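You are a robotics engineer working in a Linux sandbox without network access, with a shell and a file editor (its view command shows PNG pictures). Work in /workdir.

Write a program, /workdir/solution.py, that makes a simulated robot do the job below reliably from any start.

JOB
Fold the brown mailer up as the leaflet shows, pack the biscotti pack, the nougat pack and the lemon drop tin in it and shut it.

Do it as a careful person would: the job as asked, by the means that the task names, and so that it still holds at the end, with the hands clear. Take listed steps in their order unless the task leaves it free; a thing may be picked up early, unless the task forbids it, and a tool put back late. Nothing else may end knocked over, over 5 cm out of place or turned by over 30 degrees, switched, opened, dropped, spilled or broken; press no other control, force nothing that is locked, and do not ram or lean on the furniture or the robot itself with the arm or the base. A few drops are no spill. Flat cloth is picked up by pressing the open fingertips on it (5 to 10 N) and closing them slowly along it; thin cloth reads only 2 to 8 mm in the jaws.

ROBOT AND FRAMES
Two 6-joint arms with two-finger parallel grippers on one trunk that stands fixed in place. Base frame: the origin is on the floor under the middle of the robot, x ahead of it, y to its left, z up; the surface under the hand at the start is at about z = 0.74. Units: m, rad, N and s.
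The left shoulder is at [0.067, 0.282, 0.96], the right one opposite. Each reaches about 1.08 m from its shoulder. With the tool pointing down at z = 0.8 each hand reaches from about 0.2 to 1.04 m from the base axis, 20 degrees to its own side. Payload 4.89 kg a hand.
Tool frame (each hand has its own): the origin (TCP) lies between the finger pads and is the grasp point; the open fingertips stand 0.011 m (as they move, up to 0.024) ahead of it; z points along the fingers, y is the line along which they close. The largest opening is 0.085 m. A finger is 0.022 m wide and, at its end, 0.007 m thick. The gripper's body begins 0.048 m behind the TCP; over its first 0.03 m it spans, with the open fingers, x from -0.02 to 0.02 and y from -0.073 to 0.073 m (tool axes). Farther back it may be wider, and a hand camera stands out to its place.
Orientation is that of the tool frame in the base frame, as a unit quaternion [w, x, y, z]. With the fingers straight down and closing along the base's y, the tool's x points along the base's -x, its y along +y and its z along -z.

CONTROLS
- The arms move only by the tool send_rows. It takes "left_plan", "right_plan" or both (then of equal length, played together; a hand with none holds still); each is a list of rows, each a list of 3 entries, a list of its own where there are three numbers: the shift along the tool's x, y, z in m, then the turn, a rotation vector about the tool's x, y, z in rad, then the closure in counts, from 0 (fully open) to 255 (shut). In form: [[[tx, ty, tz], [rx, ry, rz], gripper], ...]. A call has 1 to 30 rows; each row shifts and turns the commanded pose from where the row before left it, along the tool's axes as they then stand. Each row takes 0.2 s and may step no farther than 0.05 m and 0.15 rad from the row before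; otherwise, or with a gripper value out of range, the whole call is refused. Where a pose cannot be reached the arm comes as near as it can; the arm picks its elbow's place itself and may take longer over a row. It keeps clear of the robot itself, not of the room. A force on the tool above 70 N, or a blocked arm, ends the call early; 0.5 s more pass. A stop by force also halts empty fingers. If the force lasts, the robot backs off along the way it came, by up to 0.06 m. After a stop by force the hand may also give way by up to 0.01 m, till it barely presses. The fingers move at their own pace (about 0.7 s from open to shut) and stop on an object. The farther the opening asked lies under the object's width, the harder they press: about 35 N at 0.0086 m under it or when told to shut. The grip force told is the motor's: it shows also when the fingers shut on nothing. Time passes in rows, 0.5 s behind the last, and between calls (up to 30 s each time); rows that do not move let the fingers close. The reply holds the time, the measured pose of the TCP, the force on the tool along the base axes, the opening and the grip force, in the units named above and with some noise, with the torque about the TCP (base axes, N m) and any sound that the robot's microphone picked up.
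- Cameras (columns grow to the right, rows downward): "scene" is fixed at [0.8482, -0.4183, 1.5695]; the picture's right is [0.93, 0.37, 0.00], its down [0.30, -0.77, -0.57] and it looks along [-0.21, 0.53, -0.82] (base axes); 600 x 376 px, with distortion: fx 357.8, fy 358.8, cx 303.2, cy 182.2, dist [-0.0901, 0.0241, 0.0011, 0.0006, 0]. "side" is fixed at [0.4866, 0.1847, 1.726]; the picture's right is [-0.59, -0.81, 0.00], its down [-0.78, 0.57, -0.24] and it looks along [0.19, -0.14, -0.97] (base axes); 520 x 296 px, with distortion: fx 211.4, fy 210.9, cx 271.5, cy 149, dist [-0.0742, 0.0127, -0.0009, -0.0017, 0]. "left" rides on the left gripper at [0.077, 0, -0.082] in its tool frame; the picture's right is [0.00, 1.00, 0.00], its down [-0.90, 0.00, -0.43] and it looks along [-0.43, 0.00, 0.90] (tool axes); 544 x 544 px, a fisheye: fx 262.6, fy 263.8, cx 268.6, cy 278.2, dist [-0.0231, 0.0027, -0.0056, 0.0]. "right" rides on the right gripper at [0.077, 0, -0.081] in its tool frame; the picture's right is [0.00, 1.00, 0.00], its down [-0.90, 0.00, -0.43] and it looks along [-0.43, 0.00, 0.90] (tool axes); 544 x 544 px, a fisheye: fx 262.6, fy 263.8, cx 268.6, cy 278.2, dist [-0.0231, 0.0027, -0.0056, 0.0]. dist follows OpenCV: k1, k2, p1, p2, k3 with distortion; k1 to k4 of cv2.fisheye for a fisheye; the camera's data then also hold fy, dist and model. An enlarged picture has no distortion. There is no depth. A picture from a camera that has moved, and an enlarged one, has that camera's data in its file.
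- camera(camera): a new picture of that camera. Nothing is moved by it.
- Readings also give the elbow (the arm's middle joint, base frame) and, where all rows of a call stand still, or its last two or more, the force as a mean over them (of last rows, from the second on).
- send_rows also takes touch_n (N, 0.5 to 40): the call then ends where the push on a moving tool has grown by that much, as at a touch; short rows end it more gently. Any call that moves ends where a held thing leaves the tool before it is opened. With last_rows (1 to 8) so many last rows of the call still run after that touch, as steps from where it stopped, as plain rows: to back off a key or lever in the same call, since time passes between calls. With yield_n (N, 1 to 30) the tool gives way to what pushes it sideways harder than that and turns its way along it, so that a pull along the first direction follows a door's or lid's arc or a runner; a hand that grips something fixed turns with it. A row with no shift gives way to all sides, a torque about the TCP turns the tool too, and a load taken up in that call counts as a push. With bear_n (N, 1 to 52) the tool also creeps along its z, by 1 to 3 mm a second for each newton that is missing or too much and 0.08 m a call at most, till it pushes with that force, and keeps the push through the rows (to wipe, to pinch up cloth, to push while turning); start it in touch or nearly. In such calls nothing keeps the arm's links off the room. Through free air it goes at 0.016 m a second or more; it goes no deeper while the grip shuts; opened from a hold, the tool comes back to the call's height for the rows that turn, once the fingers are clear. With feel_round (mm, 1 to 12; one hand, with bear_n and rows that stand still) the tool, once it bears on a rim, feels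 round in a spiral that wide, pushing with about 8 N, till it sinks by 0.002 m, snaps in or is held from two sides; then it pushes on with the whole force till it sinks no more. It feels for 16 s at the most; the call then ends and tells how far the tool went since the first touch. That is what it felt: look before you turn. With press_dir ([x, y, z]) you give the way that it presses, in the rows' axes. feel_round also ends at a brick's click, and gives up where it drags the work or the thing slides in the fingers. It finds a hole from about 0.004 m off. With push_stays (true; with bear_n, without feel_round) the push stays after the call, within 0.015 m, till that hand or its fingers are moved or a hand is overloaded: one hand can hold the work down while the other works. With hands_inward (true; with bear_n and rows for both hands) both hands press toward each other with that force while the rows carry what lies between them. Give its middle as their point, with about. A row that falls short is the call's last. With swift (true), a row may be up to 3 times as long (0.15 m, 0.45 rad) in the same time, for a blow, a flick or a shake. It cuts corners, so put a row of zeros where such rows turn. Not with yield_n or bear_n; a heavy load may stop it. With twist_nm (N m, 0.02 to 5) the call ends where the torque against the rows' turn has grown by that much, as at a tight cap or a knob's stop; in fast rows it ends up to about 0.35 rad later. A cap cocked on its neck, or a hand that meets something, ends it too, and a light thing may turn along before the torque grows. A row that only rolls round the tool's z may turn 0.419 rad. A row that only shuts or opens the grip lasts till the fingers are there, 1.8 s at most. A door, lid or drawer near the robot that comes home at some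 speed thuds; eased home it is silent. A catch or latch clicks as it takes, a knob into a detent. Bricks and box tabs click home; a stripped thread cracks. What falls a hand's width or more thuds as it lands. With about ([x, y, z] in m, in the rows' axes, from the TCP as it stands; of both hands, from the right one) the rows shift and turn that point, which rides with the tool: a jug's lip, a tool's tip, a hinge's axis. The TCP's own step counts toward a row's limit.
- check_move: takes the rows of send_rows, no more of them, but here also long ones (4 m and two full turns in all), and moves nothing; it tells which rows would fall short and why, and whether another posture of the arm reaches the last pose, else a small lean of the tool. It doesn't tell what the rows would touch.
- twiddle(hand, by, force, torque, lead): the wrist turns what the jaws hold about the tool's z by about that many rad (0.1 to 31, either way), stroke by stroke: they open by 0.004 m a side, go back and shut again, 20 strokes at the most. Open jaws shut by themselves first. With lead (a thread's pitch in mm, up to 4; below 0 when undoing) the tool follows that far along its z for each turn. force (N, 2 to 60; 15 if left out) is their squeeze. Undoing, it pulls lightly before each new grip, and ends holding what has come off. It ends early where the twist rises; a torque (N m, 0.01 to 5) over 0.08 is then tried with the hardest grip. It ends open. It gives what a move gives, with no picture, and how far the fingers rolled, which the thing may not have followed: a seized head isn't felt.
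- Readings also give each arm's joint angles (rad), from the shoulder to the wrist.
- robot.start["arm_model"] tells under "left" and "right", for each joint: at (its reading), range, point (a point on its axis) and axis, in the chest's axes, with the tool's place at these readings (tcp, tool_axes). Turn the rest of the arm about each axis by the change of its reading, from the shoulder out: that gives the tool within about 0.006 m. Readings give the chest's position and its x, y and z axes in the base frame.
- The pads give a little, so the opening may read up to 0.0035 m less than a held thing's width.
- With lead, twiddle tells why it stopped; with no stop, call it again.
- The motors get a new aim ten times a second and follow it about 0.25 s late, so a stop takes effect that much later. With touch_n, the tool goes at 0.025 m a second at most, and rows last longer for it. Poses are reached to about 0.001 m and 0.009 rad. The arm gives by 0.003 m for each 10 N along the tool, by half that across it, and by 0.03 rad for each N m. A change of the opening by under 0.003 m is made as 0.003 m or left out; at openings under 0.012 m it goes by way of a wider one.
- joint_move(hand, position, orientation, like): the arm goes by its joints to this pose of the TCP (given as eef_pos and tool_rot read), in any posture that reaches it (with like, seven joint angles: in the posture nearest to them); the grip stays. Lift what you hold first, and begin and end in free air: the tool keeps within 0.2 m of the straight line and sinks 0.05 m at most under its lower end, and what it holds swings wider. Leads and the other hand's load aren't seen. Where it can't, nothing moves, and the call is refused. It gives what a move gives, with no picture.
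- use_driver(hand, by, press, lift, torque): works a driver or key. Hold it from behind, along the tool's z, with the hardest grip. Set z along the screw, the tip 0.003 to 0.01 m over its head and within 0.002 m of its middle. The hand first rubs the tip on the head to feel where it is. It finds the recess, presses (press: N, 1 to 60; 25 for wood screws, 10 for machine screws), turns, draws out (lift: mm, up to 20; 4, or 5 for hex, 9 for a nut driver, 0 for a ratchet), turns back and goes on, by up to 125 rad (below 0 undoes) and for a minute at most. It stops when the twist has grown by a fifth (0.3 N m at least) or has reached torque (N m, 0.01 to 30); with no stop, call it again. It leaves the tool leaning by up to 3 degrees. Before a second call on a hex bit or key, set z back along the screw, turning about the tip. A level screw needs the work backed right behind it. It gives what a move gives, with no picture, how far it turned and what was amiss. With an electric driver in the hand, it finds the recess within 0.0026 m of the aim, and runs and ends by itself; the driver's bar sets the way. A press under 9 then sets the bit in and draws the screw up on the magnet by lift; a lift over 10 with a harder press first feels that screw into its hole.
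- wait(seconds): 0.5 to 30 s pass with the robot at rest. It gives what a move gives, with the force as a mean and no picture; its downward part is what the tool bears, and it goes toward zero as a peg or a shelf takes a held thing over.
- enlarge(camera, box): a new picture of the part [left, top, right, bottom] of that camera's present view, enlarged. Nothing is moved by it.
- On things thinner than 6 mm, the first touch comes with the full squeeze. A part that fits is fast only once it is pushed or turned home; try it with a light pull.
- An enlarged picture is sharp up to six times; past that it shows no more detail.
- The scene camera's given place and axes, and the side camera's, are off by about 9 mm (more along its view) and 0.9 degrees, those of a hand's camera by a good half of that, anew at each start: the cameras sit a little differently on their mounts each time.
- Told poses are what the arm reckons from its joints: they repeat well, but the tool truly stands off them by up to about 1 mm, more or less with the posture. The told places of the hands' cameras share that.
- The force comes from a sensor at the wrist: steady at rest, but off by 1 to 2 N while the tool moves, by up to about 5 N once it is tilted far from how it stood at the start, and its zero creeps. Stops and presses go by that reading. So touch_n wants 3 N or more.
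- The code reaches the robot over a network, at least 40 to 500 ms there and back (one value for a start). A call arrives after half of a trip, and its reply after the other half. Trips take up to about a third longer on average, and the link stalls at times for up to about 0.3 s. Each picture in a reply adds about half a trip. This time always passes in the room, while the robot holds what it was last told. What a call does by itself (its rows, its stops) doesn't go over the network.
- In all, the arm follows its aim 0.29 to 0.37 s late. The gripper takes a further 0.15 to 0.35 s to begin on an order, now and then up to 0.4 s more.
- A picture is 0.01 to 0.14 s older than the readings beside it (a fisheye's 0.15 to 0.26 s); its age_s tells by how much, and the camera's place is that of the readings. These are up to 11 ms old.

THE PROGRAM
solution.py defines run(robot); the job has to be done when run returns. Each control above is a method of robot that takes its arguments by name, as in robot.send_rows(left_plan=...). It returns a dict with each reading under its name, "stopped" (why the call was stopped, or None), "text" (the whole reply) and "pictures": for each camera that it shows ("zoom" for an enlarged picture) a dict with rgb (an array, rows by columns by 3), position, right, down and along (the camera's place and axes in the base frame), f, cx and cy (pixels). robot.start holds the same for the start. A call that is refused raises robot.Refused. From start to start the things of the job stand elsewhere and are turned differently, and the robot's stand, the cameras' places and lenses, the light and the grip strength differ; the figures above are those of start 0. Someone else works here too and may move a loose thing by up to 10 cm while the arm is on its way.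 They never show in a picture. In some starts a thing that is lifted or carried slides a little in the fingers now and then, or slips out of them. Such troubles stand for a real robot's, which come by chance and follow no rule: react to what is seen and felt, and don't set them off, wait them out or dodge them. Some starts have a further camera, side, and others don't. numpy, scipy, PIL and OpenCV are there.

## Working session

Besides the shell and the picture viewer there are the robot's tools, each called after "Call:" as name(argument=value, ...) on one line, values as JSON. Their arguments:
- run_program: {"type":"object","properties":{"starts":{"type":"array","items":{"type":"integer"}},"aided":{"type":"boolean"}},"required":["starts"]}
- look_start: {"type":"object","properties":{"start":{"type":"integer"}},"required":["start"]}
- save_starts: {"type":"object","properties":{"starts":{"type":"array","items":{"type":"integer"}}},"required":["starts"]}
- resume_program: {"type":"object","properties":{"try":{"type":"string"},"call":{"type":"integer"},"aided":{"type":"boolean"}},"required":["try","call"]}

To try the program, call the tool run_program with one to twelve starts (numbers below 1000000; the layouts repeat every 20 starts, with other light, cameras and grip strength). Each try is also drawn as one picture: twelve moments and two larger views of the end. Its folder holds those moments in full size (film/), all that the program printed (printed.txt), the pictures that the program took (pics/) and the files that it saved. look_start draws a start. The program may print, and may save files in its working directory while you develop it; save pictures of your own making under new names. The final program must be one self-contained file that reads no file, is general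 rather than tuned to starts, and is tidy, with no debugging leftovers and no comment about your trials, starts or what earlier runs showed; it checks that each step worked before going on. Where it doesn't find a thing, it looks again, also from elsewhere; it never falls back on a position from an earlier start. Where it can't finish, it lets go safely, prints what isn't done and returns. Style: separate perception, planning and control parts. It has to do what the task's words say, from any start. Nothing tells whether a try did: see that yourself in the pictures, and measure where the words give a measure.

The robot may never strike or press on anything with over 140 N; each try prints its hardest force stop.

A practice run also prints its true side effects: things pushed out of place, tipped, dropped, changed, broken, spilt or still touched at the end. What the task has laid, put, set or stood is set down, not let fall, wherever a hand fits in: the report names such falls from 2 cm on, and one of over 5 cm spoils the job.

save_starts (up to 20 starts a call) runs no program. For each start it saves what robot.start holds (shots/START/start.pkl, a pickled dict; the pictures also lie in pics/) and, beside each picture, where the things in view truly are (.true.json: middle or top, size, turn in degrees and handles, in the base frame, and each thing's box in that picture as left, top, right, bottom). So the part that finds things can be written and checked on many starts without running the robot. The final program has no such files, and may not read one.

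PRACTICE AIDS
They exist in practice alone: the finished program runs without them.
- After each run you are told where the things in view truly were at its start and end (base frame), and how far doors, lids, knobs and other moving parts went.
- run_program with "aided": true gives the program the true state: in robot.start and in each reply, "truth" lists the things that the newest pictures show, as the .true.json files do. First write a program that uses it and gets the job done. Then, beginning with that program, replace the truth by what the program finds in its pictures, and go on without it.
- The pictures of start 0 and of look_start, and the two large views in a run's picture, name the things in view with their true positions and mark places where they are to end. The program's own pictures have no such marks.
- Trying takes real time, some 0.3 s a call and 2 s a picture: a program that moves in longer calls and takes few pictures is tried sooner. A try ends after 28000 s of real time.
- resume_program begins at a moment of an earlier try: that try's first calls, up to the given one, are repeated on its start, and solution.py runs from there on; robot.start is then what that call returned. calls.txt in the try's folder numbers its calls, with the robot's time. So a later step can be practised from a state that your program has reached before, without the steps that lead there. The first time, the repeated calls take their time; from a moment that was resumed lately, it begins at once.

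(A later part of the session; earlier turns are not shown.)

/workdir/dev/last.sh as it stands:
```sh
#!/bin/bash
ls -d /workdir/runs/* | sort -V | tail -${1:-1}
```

View /workdir/tmp/a.png

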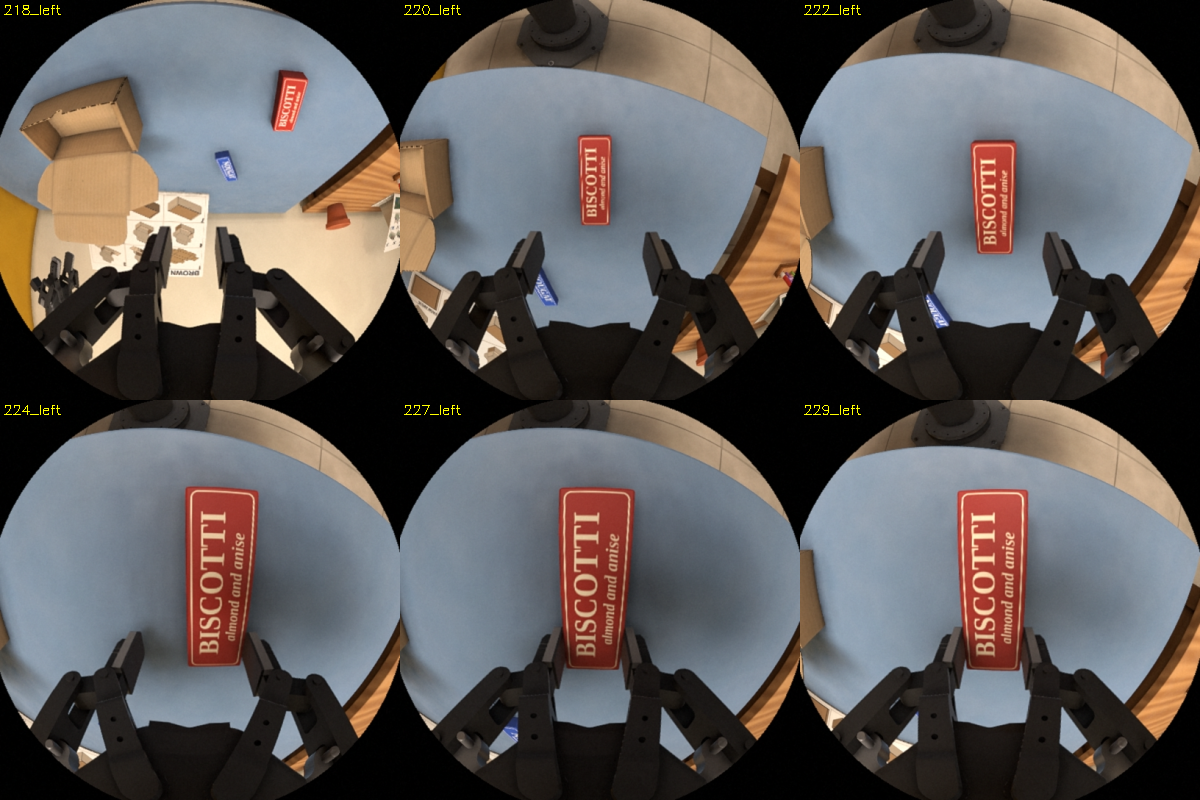

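```bash
cd /workdir; ls; ls runs | tail -8; cat dev/core.py; cat dev/dbg.py; cat dev/mk.sh; cat dev/lg.sh
```

```text
dev
pics
runs
shots
solution.py
start0
tmp
038_start18
039_start18
040_start18
041_start18
042_start18
043_start18
044_start18
045_start18
import numpy as np
import cv2
from scipy.spatial.transform import Rotation

LEFT, RIGHT = "left", "right"
HANDS = (LEFT, RIGHT)
X, Y, Z = np.eye(3)
OPEN, SHUT = 85.0, 0.0


def unit(v):
    v = np.asarray(v, float)
    return v / np.linalg.norm(v)


def sin(deg):
    return np.sin(np.radians(deg))


def cos(deg):
    return np.cos(np.radians(deg))


def turn(axis, deg):
    return Rotation.from_rotvec(unit(axis) * np.radians(deg)).as_matrix()


def wrap(deg, period=360.0):
    return (deg + period / 2) % period - period / 2


def other(hand):
    return RIGHT if hand == LEFT else LEFT


def axes(fingers, camera):
    """Tool axes with z along `fingers` and x (the camera's side) nearest to `camera`."""
    z = unit(fingers)
    x = unit(np.asarray(camera, float) - z * np.dot(camera, z))
    return np.column_stack([x, np.cross(z, x), z])


def leaning(toward, deg):
    """Direction of fingers that point down while the hand leans toward a side."""
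    return -cos(deg) * Z - sin(deg) * unit(toward)


def tip_ahead(opening):
    """How far the fingertips stand ahead of the TCP at this opening."""
    return 11.0 + 0.935 * (np.sqrt(57.1 ** 2 - (opening / 2 - 4.9) ** 2) - 43.0)


class Pose:
    """TCP place (mm), tool axes and jaw opening (mm) in the base frame."""

    def __init__(self, p, R, opening):
        self.p, self.R, self.opening = np.array(p, float), np.array(R, float), float(opening)

    def shifted(self, by):
        return Pose(self.p + by, self.R, self.opening)

    def opened(self, opening):
        return Pose(self.p, self.R, opening)

    def tip(self):
        return self.p + self.R[:, 2] * tip_ahead(self.opening)


class Frame:
    """An upright frame on the table."""

    def __init__(self, origin, yaw):
        self.origin, self.yaw, self.R = np.array(origin, float), float(yaw), turn(Z, yaw)

    def point(self, p):
        return self.origin + np.asarray(p, float) @ self.R.T

    def local(self, p):
        return (np.asarray(p, float) - self.origin) @ self.R

    def pose(self, at, R, opening=SHUT, finger=(0, 0, 0)):
        """The pose that puts a spot of the hand (tool axes, from between the fingertips) at a place."""
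        R = self.R @ R
        return Pose(self.point(at) - R @ (np.array(finger, float) + [0, 0, tip_ahead(opening)]), R, opening)


class Arms:
    """Turns absolute poses into rows and keeps track of the commanded poses."""

    def __init__(self, robot):
        self.robot, self.reply = robot, robot.start
        self.aim = {}
        for hand in HANDS:
            self.aim[hand] = self.measured(hand)
            self.aim[hand].opening = SHUT if self.opening(hand) < 3 else min(OPEN, self.opening(hand))

    def measured(self, hand):
        w, x, y, z = self.reply[hand + "_tool_rot"]
        return Pose(np.array(self.reply[hand + "_eef_pos"]) * 1000, Rotation.from_quat([x, y, z, w]).as_matrix(),
                    self.opening(hand))

    def opening(self, hand):
        return self.reply[hand + "_opening"] * 1000

    def force(self, hand):
        return np.array(self.reply[hand + "_contact_force"])

    def resync(self, hand):
        self.aim[hand] = self.measured(hand).opened(self.aim[hand].opening)

    @staticmethod
    def between(a, b, step, swing):
        rv = Rotation.from_matrix(a.R.T @ b.R).as_rotvec()
        n = max(1, int(np.ceil(max(np.linalg.norm(b.p - a.p) / step, np.linalg.norm(rv) / swing))))
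        return [Pose(a.p + (b.p - a.p) * k / n, a.R @ Rotation.from_rotvec(rv * k / n).as_matrix(), b.opening)
                for k in range(1, n + 1)]

    def track(self, hand, way, step, swing):
        poses = [self.aim[hand]]
        for pose in [way] if isinstance(way, Pose) else way:
            poses += self.between(poses[-1], pose, step, swing)
        return poses

    @staticmethod
    def rows(poses):
        return [[(a.R.T @ (b.p - a.p) / 1000).tolist(), Rotation.from_matrix(a.R.T @ b.R).as_rotvec().tolist(),
                 int(round(255 * (1 - np.clip(b.opening / OPEN, 0, 1))))] for a, b in zip(poses, poses[1:])]

    def move(self, ways, step=40.0, swing=0.14, **options):
        """Moves one or both hands through their poses; tells whether they got to the end."""
        tracks = {hand: self.track(hand, way, step, swing) for hand, way in ways.items()}
        length = max(len(t) for t in tracks.values())
        for t in tracks.values():
            t += [t[-1]] * (length - len(t))
        for k in range(0, length - 1, 30):
            parts = {hand: t[k:k + 31] for hand, t in tracks.items()}
            self.reply = self.robot.send_rows(**{h + "_plan": self.rows(t) for h, t in parts.items()}, **options)
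            for hand, part in parts.items():
                self.aim[hand] = part[-1]
                if self.reply["stopped"]:
                    self.resync(hand)
            if self.reply["stopped"]:
                return False
        return True

    def go(self, hand, way, **options):
        return self.move({hand: way}, **options)

    def shift(self, hand, by, **options):
        return self.go(hand, self.aim[hand].shifted(by), **options)

    def grip(self, hand, opening):
        return self.go(hand, self.aim[hand].opened(opening))

    def touch(self, hand, by, newton=3.0):
        """Moves slowly until the hand meets something; tells whether it did."""
        return not self.shift(hand, by, touch_n=newton)

    def arrive(self, hand, way, **options):
        """Moves through free air and takes the pose reached as the new reference."""
        way = [way] if isinstance(way, Pose) else list(way)
        done = self.go(hand, way + way[-1:], **options)
        self.resync(hand)
        return done

    def bear(self, hand, by, direction, newton, rows):
        """Shifts the hand while it keeps pushing along a direction."""
        a = self.aim[hand]
        poses = [a.shifted(np.asarray(by) * k / rows) for k in range(rows + 1)]
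        self.reply = self.robot.send_rows(**{hand + "_plan": self.rows(poses)}, bear_n=newton, push_stays=True,
                                          press_dir=(a.R.T @ unit(direction)).tolist())
        self.resync(hand)

# ---- DEBUG ----
np.set_printoptions(precision=1, suppress=True, linewidth=220)
_log = open('log.txt', 'w')
def log(*a): print(*a, file=_log, flush=True)
SHORT = {'left': 'L', 'right': 'R', 'front': 'f', 'back': 'b', 'ear': 'E', 'wall': '', 'outer': 'out', 'inner': 'in', 'top': 'top', 'lid': 'lid', 'wing': 'W', 'tuck': 'tuck', 'flap': ''}
class Spy:
    def __init__(s, robot):
        s.r = robot; s.T = {}; s.n = 0; s.start = robot.start; s.Refused = robot.Refused; s.seen = set(); s.note(robot.start)
    def note(s, r):
        if r.get('truth'):
            s.seen = set()
            for t in r['truth']:
                n = t['name'].replace('brown mailer ', ''); s.T[n] = t; s.seen.add(n)
    def __getattr__(s, name):
        def f(**k):
            r = getattr(s.r, name)(**k); s.n += 1; s.note(r)
            if r.get('stopped') and 'as much as' not in r['stopped']: log('  STOP', s.n, r['stopped'][:200])
            for line in r.get('text', '').split('\n'):
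                if any(w in line for w in ('sound', 'heard', 'short', 'click')) and line != r.get('stopped'): log('  NOTE', s.n, line[:200])
            return r
        return f
    def frame(s):
        t = s.T['brown mailer']; return Frame([t['centre'][0] * 1000, t['centre'][1] * 1000, 740], t['yaw'])
    def angles(s):
        return ' '.join(''.join(SHORT[w] for w in n.split()) + f"={t['now']:.0f}" for n, t in sorted(s.T.items()) if 'now' in t and abs(t['now']) > 1.5 and n in s.seen)
    def snap(s, cam='scene', size=300, z=40):
        c = s.cams[cam] if hasattr(s, 'cams') else None
        if c is None: return s.camera(camera=cam)
        p = s.frame().point([0, 20, z]) / 1000 - c['position']; d = p @ c['along']
        u, v = c['f'] * (p @ c['right']) / d + c['cx'], c['f'] * (p @ c['down']) / d + c['cy']; w = c['f'] * size / 1000 / d
        H, W = c['rgb'].shape[:2]
        return s.enlarge(camera=cam, box=[int(max(0, u - w)), int(max(0, v - w * .62)), int(min(W, u + w)), int(min(H, v + w * .62))])
def spy(robot):
    S = Spy(robot); P = robot.start.get('pictures') or {}
    S.cams = {c: (P[c] if c in P else S.camera(camera=c)['pictures'][c]) for c in ('scene', 'side')}
    return S
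def show(arms, B, tag, hand=None):
    S = arms.robot; out = f'{S.n:3d} {tag:10s}'
    for h in ([hand, other(hand)] if hand else []):
        out += f" {h[0].upper()}"
        if h == hand: out += f"{B.local(arms.measured(h).tip())} w{arms.opening(h):.0f} "
        out += f"F{B.R.T @ arms.force(h)}"
    if 'brown mailer' in S.T:
        f = S.frame(); t = S.T['brown mailer']
        out += f" box{B.local(f.origin)[:2].round()} {wrap(f.yaw - B.yaw):.0f}" + (f" tilt{t['tilt']}" if t['tilt'] else '') + ('' if 'brown mailer' in S.seen else '?')
    log(out, '|', S.angles())
#!/bin/bash
cd /workdir; cat dev/core.py dev/fold.py dev/dbg.py - > solution.py
#!/bin/bash
cat $(/workdir/dev/last.sh)/log.txt | sed 's/  */ /g; s/\[ /[/g; s/ \]/]/g; s/\. / /g; s/\.\]/]/g' | cut -c1-${1:-200}
```

```bash
cd /workdir; cat dev/fold.py; cat dev/geom.py; cat dev/cam.py
```

```text
HALF_X, HALF_Y, CARD, WALL = 98.2, 54.0, 2.8, 57.7
SIDE = {LEFT: -1.0, RIGHT: 1.0}


class Crease:
    """A fold line with the direction in which its panel lies when flat and the one to which it rises."""

    def __init__(self, origin, out, up=Z):
        self.origin, self.out, self.up = np.array(origin, float), unit(out), unit(up)

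    def along(self, deg):
        return cos(deg) * self.out + sin(deg) * self.up

    def behind(self, deg):
        return sin(deg) * self.out - cos(deg) * self.up

    def at(self, deg, radius, off=0.0):
        return self.origin + radius * self.along(deg) + off * self.behind(deg)


def pad(R, opening, toward):
    """The middle of the tip of that finger's pad which stands on the given side."""
    return np.array([0, np.sign(R[:, 1] @ toward) * opening / 2, 0])


def corner(R, toward):
    """The spot of the shut fingertips that stands out most toward a direction."""
    d = R.T @ unit(toward)
    return np.array([11 * np.clip(d[0] * 6, -1, 1), 5 * np.clip(d[1] * 6, -1, 1), 0])


def hold(arms, hand, box, at, R, newton, opening=SHUT):
    low = corner(R, -Z) * [1, opening == SHUT, 0]
    arms.arrive(hand, [box.pose([*at, 110], R, opening, low), box.pose([*at, 20], R, opening, low)])
    arms.go(hand, box.pose([*at, CARD + 1], R, opening, low), step=8)
    arms.bear(hand, np.zeros(3), -Z, newton, 5)


def let_go(arms, hand, up=110):
    arms.shift(hand, 35 * Z, step=12)
    arms.resync(hand)
    arms.shift(hand, (up - 20) * Z)


def prise(arms, hand, box, crease, length, newton, camera, stages, opening=OPEN):
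    R = axes(leaning(crease.out, np.degrees(4.6 / opening)), camera)
    finger = pad(R, opening, crease.out)
    start = crease.at(0, length + 6) * [1, 1, 0]
    arms.arrive(hand, [box.pose(start + 90 * Z, R, opening, finger), box.pose(start + 7 * Z, R, opening, finger)])
    idle = arms.force(hand)[2]
    arms.touch(hand, -14 * Z); show(arms, box, 'touch', hand)
    for _ in range(6):
        arms.go(hand, [arms.aim[hand].shifted(-0.6 * Z)] * 3); show(arms, box, 'settle', hand)
        if arms.force(hand)[2] - idle > 1.2: break
    arms.shift(hand, box.R @ (-7 * crease.out), step=2.5); show(arms, box, 'slid', hand)
    arms.bear(hand, np.zeros(3), box.R @ -crease.out, newton, 5)
    show(arms, box, 'edge', hand)
    for a, b in zip((0,) + stages, stages):
        by = crease.at(b, length) - crease.at(a, length)
        arms.bear(hand, box.R @ by, box.R @ -crease.along((a + b) / 2), newton, int(max(3, np.linalg.norm(by) / 7)))
    show(arms, box, 'lifted', hand)
    arms.shift(hand, box.R @ crease.along(stages[-1]) * 30, step=10)
    arms.resync(hand)


def cradle(box, crease, length, deg, slope, camera, opening, overlap=14.0, off=CARD / 2):
    """The pose in which the outer finger, rising at `slope`, carries a panel's end."""
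    R = axes(-crease.along(slope), camera)
    tip = crease.at(deg, length, off) - overlap * crease.along(max(deg, slope))
    return box.pose(tip, R, opening, pad(R, opening, crease.behind(slope)))


def pinch(box, crease, deg, radius, camera, opening=SHUT):
    R = axes(-crease.along(deg), camera)
    return box.pose(crease.at(deg, radius), R, SHUT).opened(opening)


def carried(pose, old, new):
    """The pose that keeps its place on a thing which moves from one frame to another."""
    return Pose(new.point(old.local(pose.p)), new.R @ old.R.T @ pose.R, pose.opening)


def steps(a, b, size):
    return np.linspace(a, b, int(np.ceil(abs(b - a) / size)) + 1)[1:]


def swung(box, crease, pose, deg):
    """The pose turned about a fold line."""
    Q, centre = turn(box.R @ np.cross(crease.out, crease.up), deg), box.point(crease.origin)
    return Pose(centre + Q @ (pose.p - centre), Q @ pose.R, pose.opening)


FRONT = Crease([0, -HALF_Y, CARD / 2], -Y)
BACK = Crease([0, HALF_Y, CARD / 2], Y)


def front_grip(box, hand, deg=90, x=25, opening=SHUT, lean=0):
    s = SIDE[hand]
    R = axes(-cos(lean) * FRONT.along(deg) - sin(lean) * s * X, s * X)
    return box.pose(FRONT.at(deg, 36) + s * x * X, R).opened(opening)


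def under_lid(box, hand, deg, x, r):
    s = SIDE[hand]
    d, b = leaning(s * X, 45), BACK.behind(deg)
    y = -s * unit(b - d * (b @ d))
    R = np.column_stack([np.cross(y, d), y, d])
    return box.pose(BACK.at(deg, r, CARD / 2) + s * x * X + (87 - x) * b * (d @ b) / abs(d[0]), R, OPEN, [0, -s * OPEN / 2, 0])


def grip_front(arms, hand, box, deg):
    g = front_grip(box, hand, deg, 50, 40, 18)
    arms.arrive(hand, [g.shifted(-120 * g.R[:, 2]), g.shifted(-45 * g.R[:, 2])])
    arms.go(hand, g, step=15); arms.grip(hand, SHUT)
    arms.go(hand, [front_grip(box, hand, d, 50, SHUT, 18) for d in steps(deg - 0.01, 90, 4)])


def push_ear(arms, hand, box, wall, deg, to=148, again=False, wait=0):
    s = SIDE[hand]
    stages = [0, 60, 90, 115, 140, 160]
    outward, backward, wall_deg = {FRONT: ([35, 35, 35, 30, 22, 15], [12, 3, 0, -3, -8, -14], [deg] * 6),
                                   BACK: ([40, 40, 35, 25, 15, 10], [15, -5, -25, -30, -35, -35], deg + np.array([0, 8, 12, 8, -1, -7]))}[wall]
    def at(a, off=CARD / 2):
        out, back, tilt = (np.interp(a, stages, v) for v in (outward, backward, wall_deg))
        ear = Crease(wall.at(tilt, 28) + s * 94.8 * X, s * X, -wall.behind(tilt))
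        R = axes(-wall.along(tilt) - np.tan(np.radians(out)) * s * X - np.tan(np.radians(back)) * wall.behind(tilt), s * X)
        return box.pose(ear.at(a, 37, off), R, SHUT, corner(R, -ear.behind(a)))
    start = at(0, 18)
    arms.go(hand, [start.shifted(-90 * start.R[:, 2] + 50 * Z), start.shifted(-45 * start.R[:, 2]), start], step=25)
    arms.go(hand, [at(e) for e in steps(0, to, 10)]); show(arms, box, 'ear', hand)
    if again: arms.go(hand, [at(e) for e in steps(to, 60, 10)] + [at(e) for e in steps(60, to, 10)])
    if wait: arms.robot.wait(seconds=wait)
    last = at(80, 25)
    arms.go(hand, [at(e) for e in steps(to, 80, 14)] + [last, last.shifted(-70 * last.R[:, 2])])


def lid_grip(box, hand, deg=90, opening=SHUT):
    s = SIDE[hand]
    upright = box.pose(BACK.at(90, 142) + s * 56 * X, axes(leaning(s * X, 45), s * X))
    return swung(box, BACK, upright, deg - 90).opened(opening)


def grip_lid(arms, hand, box, deg):
    g = lid_grip(box, hand, deg, OPEN)
    arms.arrive(hand, [g.shifted(-110 * g.R[:, 2]), g.shifted(-50 * g.R[:, 2])])
    arms.go(hand, g, step=15); arms.grip(hand, SHUT)
    arms.go(hand, [lid_grip(box, hand, d) for d in steps(deg - 0.01, 90, 4)] + [lid_grip(box, hand).shifted(-1.0 * Z)])


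def withdraw(arms, hand, opening=40, by=110):
    arms.grip(hand, opening); arms.shift(hand, -by * arms.aim[hand].R[:, 2])


def side_crease(hand):
    return Crease([SIDE[hand] * HALF_X, 0, CARD / 2], SIDE[hand] * X)


def raise_side(arms, hand, box, hoist):
    side, holder = side_crease(hand), other(hand)
    def grip(deg, slope, opening=SHUT):
        root = side.at(deg, 58) + 7 * side.along((deg + slope) / 2)
        return box.pose(root + 28 * side.along(slope), axes(-side.along(slope) + 0.14 * Y, -Y)).opened(opening)
    low, g = cradle(box, side, 121.3, 11.5, 45, -Y, 40, 25), arms.aim[holder]
    out = box.R @ side.out
    arms.move({holder: g.shifted(box.R @ hoist), hand: low.shifted(45 * out + 70 * Z)}, step=25)
    arms.arrive(hand, low.shifted(45 * out)); arms.go(hand, low, step=10); show(arms, box, 'under', hand)
    arms.go(holder, g, step=12); show(arms, box, 'down', hand)
    arms.go(hand, grip(13, 45, 40), step=5)
    arms.grip(hand, SHUT); assert arms.opening(hand) > 1.5
    for a, b in ((13, 50), (50, 92)):
        arms.go(hand, [grip(d, np.interp(d, [13, 92], [45, 95])) for d in steps(a, b, 5)]); show(arms, box, f'side{b}', hand)
    arms.go(hand, [grip(d, d + 3) for d in steps(92, 62, 7)])
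    withdraw(arms, hand, 50, 60); show(arms, box, f'sidefree', hand)


def straddle(box, hand, x, z, opening, lean=45, y=-6):
    return box.pose([SIDE[hand] * (x + opening / 2), y, z], axes(leaning(-Y, lean), -Y), opening)


def presser(box, hand, z, y=13):
    s = SIDE[hand]
    R = axes(-Z + 1.43 * s * X + 0.42 * Y, -Y - 0.3 * s * X)
    return box.pose([s * 93.5, y, z], R, SHUT, corner(R, -Z))


def roll(arms, hand, box):
    at = lambda x, z, w: straddle(box, hand, x, z, w, 10, 0)
    arms.arrive(hand, [at(215, 130, 80), at(215, 68, 80)])
    arms.go(hand, [at(165, 82, 80), at(110, 96, 80)], step=12)
    arms.go(hand, [at(92, 90, 80), at(78, 76, 80), at(71, 62, 80), at(70, 52, 80)], step=8); show(arms, box, 'A', hand)
    for x, z, w in ((66, 46, 40), (65, 28, 37), (65, 13, 37), (72, 13, 30), (78, 13, 23), (84, 13, 17), (88, 13, 13)):
        arms.go(hand, at(x, z, w), step=3); show(arms, box, f'C{z} {w}', hand)
    arms.go(hand, straddle(box, hand, 88, 33, 13, 45, 3), step=6); show(arms, box, 'leant', hand)
    arms.go(hand, straddle(box, hand, 94.7, 33, SHUT, 45, 3)); show(arms, box, 'clamp', hand)


def square_front(arms, hand, box):
    s = SIDE[hand]
    R = axes(leaning(-Y + 0.5 * s * X, 25), s * X)
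    at = lambda deg, off: box.pose(FRONT.at(deg, 48, off) + s * 25 * X, R, SHUT, corner(R, Y))
    arms.arrive(hand, [at(80, 25).shifted(130 * Z), at(80, 12)])
    arms.go(hand, [at(80, 0), at(93, 1.4)], step=3); show(arms, box, 'square', hand)


def fold_front(arms, box, look):
    hold(arms, LEFT, box, (-5, 12), axes(leaning([-1, 0.6, 0], 42), [-1, -1, 0]), 38)
    front = Crease([25, -HALF_Y, CARD / 2], -Y)
    prise(arms, RIGHT, box, front, WALL, 15, X, (10, 22, 35, 48), 50)
    box = look()
    s = cradle(box, front, WALL, 19, 58, X, 36)
    arms.arrive(RIGHT, [s.shifted(box.R @ [0, -25, 50]), s.shifted(box.R @ [0, -25, 0])])
    arms.go(RIGHT, [cradle(box, front, WALL, d, 58, X, 36) for d in (19, 30, 40, 50, 58)], step=6)
    arms.go(RIGHT, pinch(box, front, 58, 36, X, 36), step=3); arms.grip(RIGHT, 0); show(arms, box, 'pinched', RIGHT); assert arms.opening(RIGHT) > 1.5
    let_go(arms, LEFT); arms.go(LEFT, box.pose([-200, 0, 200], axes(-Z, -Y)))
    arms.go(RIGHT, [pinch(box, front, d, 38, X) for d in steps(58, 142, 7)]); arms.robot.wait(seconds=10); show(arms, box, 'over', RIGHT)
    arms.go(RIGHT, [pinch(box, front, d, 38, X) for d in steps(142, 90, 7)])
    return box


def fold_back(arms, box):
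    g = arms.aim[RIGHT]
    low = under_lid(box, LEFT, 7.5, 72, 169)
    arms.move({RIGHT: [g.shifted(box.R @ [0, 5, 55]), g.shifted(box.R @ [0, 19, 110])], LEFT: low.shifted(box.R @ [-40, 0, 70])}, step=20)
    arms.arrive(LEFT, low.shifted(box.R @ [-40, 0, 0]))
    arms.go(LEFT, low, step=10); show(arms, box, 'under', LEFT)
    arms.go(RIGHT, [g.shifted(box.R @ [0, 5, 55]), g], step=15); show(arms, box, 'down', LEFT)
    arms.grip(RIGHT, 30); arms.shift(RIGHT, 60 * Z)
    hold(arms, RIGHT, box, (0, -10), axes(leaning([1, -0.6, 0], 20), [0, -1, 0]), 30); show(arms, box, 'held', RIGHT)
    arms.go(LEFT, [under_lid(box, LEFT, d, np.interp(d, [7.5, 90], [72, 62]), np.interp(d, [7.5, 90], [169, 148])) for d in steps(7.5, 90, 5)]); show(arms, box, 'up', LEFT)
    arms.shift(LEFT, box.R @ [0, 41, 0], step=15); arms.grip(LEFT, 0); arms.shift(LEFT, 1.5 * Z); show(arms, box, 'pinch', LEFT); assert arms.opening(LEFT) > 1.5
    let_go(arms, RIGHT); arms.go(RIGHT, box.pose([250, -50, 200], axes(-Z, -Y)))
    g = arms.aim[LEFT]
    arms.go(LEFT, [swung(box, BACK, g, d) for d in steps(0, 53, 6)]); show(arms, box, 'over', LEFT)
    arms.go(LEFT, [swung(box, BACK, g, d) for d in steps(53, -15, 6)]); withdraw(arms, LEFT, 50, 70); show(arms, box, 'free', LEFT)


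def clicked(arms):
    return "click" in arms.reply["text"]


def lock(arms, hand, box, square):
    helper, s = other(hand), SIDE[hand]
    withdraw(arms, helper, 40, 90); arms.go(helper, arms.aim[helper].shifted(box.R @ [0, -70, 10]).opened(SHUT))
    if square:
        square_front(arms, helper, box); arms.shift(helper, box.R @ [0, -15, 0], step=8); arms.shift(helper, 60 * Z)
    p = presser(box, hand, 72)
    arms.go(helper, [p.shifted(box.R @ [-s * 130, -20, 60]), p.shifted(box.R @ [-s * 40, -5, 20])], step=25)
    arms.arrive(helper, p); arms.go(helper, presser(box, hand, 62), step=3)
    for n in (15, 25, 35, 45, 52):
        arms.bear(helper, np.zeros(3), -Z, n, 6); show(arms, box, f'n{n}', helper)
        if clicked(arms): break
    arms.grip(hand, 13); show(arms, box, 'eased', helper); arms.grip(hand, SHUT)
    arms.shift(helper, 35 * Z, step=8); arms.resync(helper); arms.shift(helper, box.R @ [-s * 150, -20, 80]); show(arms, box, 'off', helper)


LID = Crease([0, 55.5, 59.1], Z, -Y)


def tuck_crease(lid):
    return Crease(LID.at(lid, 104.7), LID.along(lid), -LID.behind(lid))


def top_grip(box, hand, lid, radius=92, opening=SHUT):
    s = SIDE[hand]
    return swung(box, LID, box.pose(LID.at(0, radius) + s * 30 * X, axes(leaning(s * X, 20), s * X)), lid).opened(opening)


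def grip_top(arms, hand, box, lid, radius=92):
    g = top_grip(box, hand, lid, radius, 50)
    travel(arms, hand, g.shifted(-85 * g.R[:, 2]))
    arms.go(hand, g, step=20); arms.grip(hand, SHUT)


def push_wing(arms, hand, box, lid, to=138, wait=2):
    s = SIDE[hand]
    wing = Crease(LID.at(0, 66) + s * 86.9 * X, s * X, -Y)
    def at(a, off=CARD / 2):
        out, fwd = (np.interp(a, [0, 45, 90, 115, 140], v) for v in ([40, 40, 40, 35, 30], [-12, -5, 10, 25, 35]))
        R = axes(-Z - np.tan(np.radians(out)) * s * X + np.tan(np.radians(fwd)) * Y, s * X)
        return swung(box, LID, box.pose(wing.at(a, 37, off), R, SHUT, corner(R, -wing.behind(a))), lid)
    start = at(0, 20)
    travel(arms, hand, start.shifted(-50 * start.R[:, 2])); arms.go(hand, start, step=25)
    arms.go(hand, [at(e) for e in steps(0, to, 10)]); show(arms, box, 'wing', hand)
    arms.robot.wait(seconds=wait)
    last = at(70, 22)
    arms.go(hand, [at(e) for e in steps(to, 70, 14)] + [last, last.shifted(-80 * last.R[:, 2])]); show(arms, box, 'wingfree', hand)


def hold_rim(arms, hand, box, newton=18):
    s = SIDE[hand]
    R = axes(leaning(s * X, 22), s * X)
    at = lambda x, z: box.pose([s * x, -15, z], R, SHUT, [-4, 0, 0])
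    arms.arrive(hand, [at(190, 150), at(135, 75), at(99.6, 68)])
    arms.go(hand, at(99.6, 61.5), step=3); arms.bear(hand, np.zeros(3), -Z, newton, 5)


def fold_tuck(arms, hand, box, lid, to=122):
    g = top_grip(box, hand, lid, 104.7 + 17)
    arms.grip(hand, 20); arms.go(hand, g.opened(20), step=15); arms.grip(hand, SHUT); show(arms, box, 'tuckpinch', hand)
    assert arms.go(hand, [swung(box, tuck_crease(lid), g, t) for t in steps(0, to, 7)]); show(arms, box, 'tuck', hand); arms.robot.snap('side')
    arms.robot.wait(seconds=6)
    arms.go(hand, [swung(box, tuck_crease(lid), g, t) for t in steps(to, 75, 7)])
    withdraw(arms, hand, 40, 60); show(arms, box, 'tuckfree', hand)


def over_lid(box, hand, lid, lean, opening, off=CARD / 2, radius=70):
    R = axes(leaning(-Y, lean), SIDE[hand] * X)
    return box.pose(LID.at(lid, radius, off), R, opening, pad(R, opening, Y))


def close_lid(arms, hand, box, lid):
    at = lambda *a, **k: over_lid(box, hand, *a, **k)
    start = at(lid, lid, OPEN, 12)
    travel(arms, hand, start.shifted(60 * Z), 960); arms.go(hand, start, step=15)
    for a, b in ((lid, 20), (20, 35), (35, 48)):
        arms.go(hand, [at(d, np.interp(d, [-20, 0, 48], [-20, -5, 14]), OPEN) for d in steps(a, b, 4)]); show(arms, box, f'lid{b}', hand)
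    for d, w in ((48, 60), (48, 44), (55, 44), (62, 44), (67, 44)):
        arms.go(hand, at(d, d - 35, w), step=3); show(arms, box, f'lid{d} {w}', hand)
    arms.robot.snap()
    arms.go(hand, at(68, 20, OPEN), step=5); show(arms, box, 'open', hand)
    for d in (75, 82, 87, 90, 92):
        arms.go(hand, at(d, 20 if d < 80 else 5, OPEN), step=3); show(arms, box, f'lid{d}', hand)


def travel(arms, hand, pose, height=1010):
    """Goes up, across and down to a pose."""
    up = lambda p: p.shifted(max(0, height - p.tip()[2]) * Z)
    return arms.arrive(hand, [up(arms.aim[hand]), up(pose), pose])


def pack(arms, hand, box, name, width, height, spot, camera):
    for hover in (120, 60):
        t = arms.robot.T[name]; p = np.array([*t['centre'][:2], 0.74]) * 1000
        d = turn(Z, t['yaw']) @ X if 'pack' in name else -X
        d = d * np.sign(d @ [-1, -SIDE[hand], 0])
        g = Frame(p, 0).pose([0, 0, height - 10], axes(-Z, d), width).opened(width + 30)
        travel(arms, hand, g.shifted(hover * Z), 1010 if hover > 100 else 0); log('   seen', t['centre'], arms.robot.T[name]['centre'])
    assert arms.go(hand, g, step=15)
    arms.grip(hand, width + 4); arms.grip(hand, width - 1); log('   grip', name, arms.opening(hand), arms.reply[hand + '_finger_force'])
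    arms.robot.wait(seconds=0.6); f0 = arms.force(hand); assert arms.shift(hand, 100 * Z, step=20); arms.robot.wait(seconds=0.6); log('   weight', arms.force(hand) - f0, arms.opening(hand))
    put = box.pose([spot[0], spot[1], spot[2] + height - 10 + 2], axes(-Z, camera), width).opened(width - 1)
    assert travel(arms, hand, put.shifted(70 * Z)); arms.go(hand, put, step=12); show(arms, box, 'put', hand)
    arms.grip(hand, width + 6); arms.shift(hand, 250 * Z, step=25); show(arms, box, 'packed', hand); log('   at', box.local(np.array(arms.robot.T[name]['centre']) * 1000))
    assert np.linalg.norm(box.local(arms.robot.frame().origin)) < 8
"""offline clearance model (dev only)"""
import numpy as np, cv2
exec(open('/workdir/dev/core.py').read())
def _box(c,h,R=np.eye(3)): return ('b',np.array(c,float),np.array(h,float),R)
def _link(a,b,hx,t,sg):
    a=np.array([0,sg*a[0],a[1]]);b=np.array([0,sg*b[0],b[1]]);z=unit(b-a)
    return _box((a+b)/2,[hx,t,np.linalg.norm(b-a)/2+t*.7],np.column_stack([X,np.cross(z,X),z]))
def hand_parts(w):
    T=tip_ahead(w); P={}; a=np.degrees(np.arcsin(37.6/57.1)-np.arcsin((w/2-4.9)/57.1))
    K=(30.6+31.5*cos(a)+4.1*sin(a), -138.4+54.9+31.5*sin(a)-4.1*cos(a))
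    for sg,n in ((1,'+'),(-1,'-')):
        P['tip'+n]=_box([0,sg*(w/2+3.5),T-19],[11,3.5,19])
        P['fing'+n]=_link((w/2+6,T-34),(w/2+25,T-51),8,5.5,sg)
        P['inner'+n]=_link((w/2+7.8,T-45),(12.7,-77),19,5.5,sg)
        P['outer'+n]=_link((w/2+25,T-51),K,13.5,5.5,sg)
        P['knuck'+n]=_link(K,(30.6,-83.5),10,6,sg)
    P['palm']=_box([0,0,-74],[20,22,11]); P['body']=('c',np.array([0,0,-135.]),np.array([38,57.]),np.eye(3))
    P['wrist']=('c',np.array([0,0,-240.]),np.array([42,50.]),np.eye(3))
    P['plug']=_box([-48,0,-112],[15,17,19]); P['cam']=_box([82,0,-95],[14,14,14],turn(Y,-25.5)); P['stalk']=_box([58,0,-118],[22,5,6],turn(Y,-25))
    return P
def sdf(part,pts):
    k,c,h,R=part; q=(pts-c)@R
    d=np.abs(q)-h if k=='b' else np.stack([np.hypot(q[:,0],q[:,1])-h[0],np.abs(q[:,2])-h[1]],1)
    return np.linalg.norm(np.maximum(d,0),axis=1)+np.minimum(d.max(1),0)
def surf(part,n=6):
    k,c,h,R=part
    if k=='c': return np.array([[h[0]*cos(a),h[0]*sin(a),z] for a in range(0,360,20) for z in np.linspace(-h[1],h[1],n)])+c
    g=np.stack(np.meshgrid(*[np.linspace(-1,1,3)]*3),-1).reshape(-1,3); return (g*h)@R.T+c
def _fill(poly,res=2.5):
    poly=np.array(poly,np.float32); lo,hi=poly.min(0),poly.max(0)
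    g=[(u,v) for u in np.arange(lo[0],hi[0],res*1.6) for v in np.arange(lo[1],hi[1],res*1.6) if cv2.pointPolygonTest(poly,(float(u),float(v)),False)>=0]
    for a,b in zip(poly,np.roll(poly,-1,0)): g+=[tuple(a+(b-a)*t) for t in np.linspace(0,1,int(np.linalg.norm(b-a)/res)+2)]
    return np.array(g)
rect=lambda u1,v0,v1:[(0,v0),(u1,v0),(u1,v1),(0,v1)]
SH={k:_fill(p) for k,p in dict(base=[(-98,-54),(98,-54),(98,54),(-98,54)],wall=rect(57.7,-94.8,94.8),ear=[(0,3),(0,56),(26,54),(50,40),(50,5)],out=rect(58,-54,54),top=rect(7,-52,52),inn=[(0,-50),(56.3,-48),(59.3,-38),(59.3,38),(56.3,48),(0,50)],lid=rect(104.7,-86.9,86.9),wing=[(0,2),(15,7),(33,23),(49,48),(49,80),(0,98)],tuck=[(0,-82),(33,-82),(46,-76),(51,-62),(51,62),(46,76),(33,82),(0,82)]).items()}
def card(**A):
    g=lambda k:A.get(k,A.get(k[1:],0) if k[0] in 'LR' else 0); o={}; h=1.4*Z
    put=lambda n,s,O,U,V:o.__setitem__(n,O+SH[s][:,:1]*U+SH[s][:,1:]*V)
    put('base','base',h,X,Y)
    for n,out in (('f',-Y),('b',Y)):
        t=g(n); U=cos(t)*out+sin(t)*Z; N=-sin(t)*out+cos(t)*Z; O=54*out+h; put(n,'wall',O,U,X)
        for sn,s in (('L',-1),('R',1)):
            e=g(sn+n+'E'); put(sn+n+'E','ear',O+s*94.8*X,cos(e)*s*X+sin(e)*N,U)
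    t+=g('lid'); O=O+57.7*U; U=cos(t)*Y+sin(t)*Z; N=-sin(t)*Y+cos(t)*Z; put('lid','lid',O,U,X)
    for sn,s in (('L',-1),('R',1)):
        e=g(sn+'W'); put(sn+'W','wing',O+s*86.9*X,cos(e)*s*X+sin(e)*N,U)
    t+=g('tuck'); put('tuck','tuck',O+104.7*U,cos(t)*Y+sin(t)*Z,X)
    for sn,s in (('L',-1),('R',1)):
        O=s*98.2*X+h; t=0
        for n,sh,L in (('out','out',58),('top','top',7),('in','inn',0)):
            t+=g(sn+n); U=cos(t)*s*X+sin(t)*Z; put(sn+n,sh,O,U,Y); O=O+L*U
    return o
def clear(pose,C,lim=8,skip=()):
    """pairs nearer than lim (mm, to the card's face)"""
    res=[]; parts=hand_parts(pose.opening)
    for n,pts in C.items():
        q=(pts-pose.p)@pose.R
        for k,p in parts.items():
            if any(k.startswith(a) and n==b for a,b in skip): continue
            d=sdf(p,q).min()-1.4
            if d<lim: res.append((round(d,1),k,n))
    for k,p in parts.items():
        d=(surf(p)@pose.R.T+pose.p)[:,2].min()
        if d<lim: res.append((round(d,1),k,'table'))
    return sorted(res)
def apart(a,b):
    A=hand_parts(a.opening);B=hand_parts(b.opening)
    return min((round(sdf(p,(surf(q)@b.R.T+b.p-a.p)@a.R).min()),k,l) for k,p in A.items() for l,q in B.items())
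def fmt(r,n=4): return ' '.join(f'{k}/{p}:{d:.0f}' for d,k,p in r[:n])
import numpy as np, cv2, json
def load(path):
    d=json.load(open(path+'.json')); d={k:(np.array(v) if isinstance(v,list) else v) for k,v in d.items()}
    d['rgb']=cv2.imread(path+'.png')[:,:,::-1].copy(); return d
def project(c,P):
    P=np.asarray(P,float)-c['position']
    x=P@c['right']; y=P@c['down']; z=P@c['along']
    m=c.get('model'); f=c['f']; fy=c.get('fy',f)
    if m=='fisheye':
        r=np.hypot(x,y)+1e-12; t=np.arctan2(r,z); k=c['dist']
        td=t*(1+k[0]*t**2+k[1]*t**4+k[2]*t**6+k[3]*t**8); u=x/r*td; v=y/r*td
    else:
        u=x/z; v=y/z
        if m=='radial':
            k1,k2,p1,p2,k3=c['dist']; r2=u*u+v*v; g=1+k1*r2+k2*r2**2+k3*r2**3
            u,v=u*g+2*p1*u*v+p2*(r2+2*u*u), v*g+p1*(r2+2*v*v)+2*p2*u*v
    return np.stack([f*u+c['cx'],fy*v+c['cy']],-1)
def rect(c,o,yaw,xr,yr,res,z=0.743):
    xs=np.arange(xr[0],xr[1],res); ys=np.arange(yr[1],yr[0],-res)
    X,Y=np.meshgrid(xs,ys); a=np.radians(yaw)
    P=np.stack([o[0]+X*np.cos(a)-Y*np.sin(a),o[1]+X*np.sin(a)+Y*np.cos(a),np.full_like(X,z)],-1)
    uv=project(c,P).astype(np.float32)
    return cv2.remap(c['rgb'],uv[...,0],uv[...,1],cv2.INTER_CUBIC)
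```

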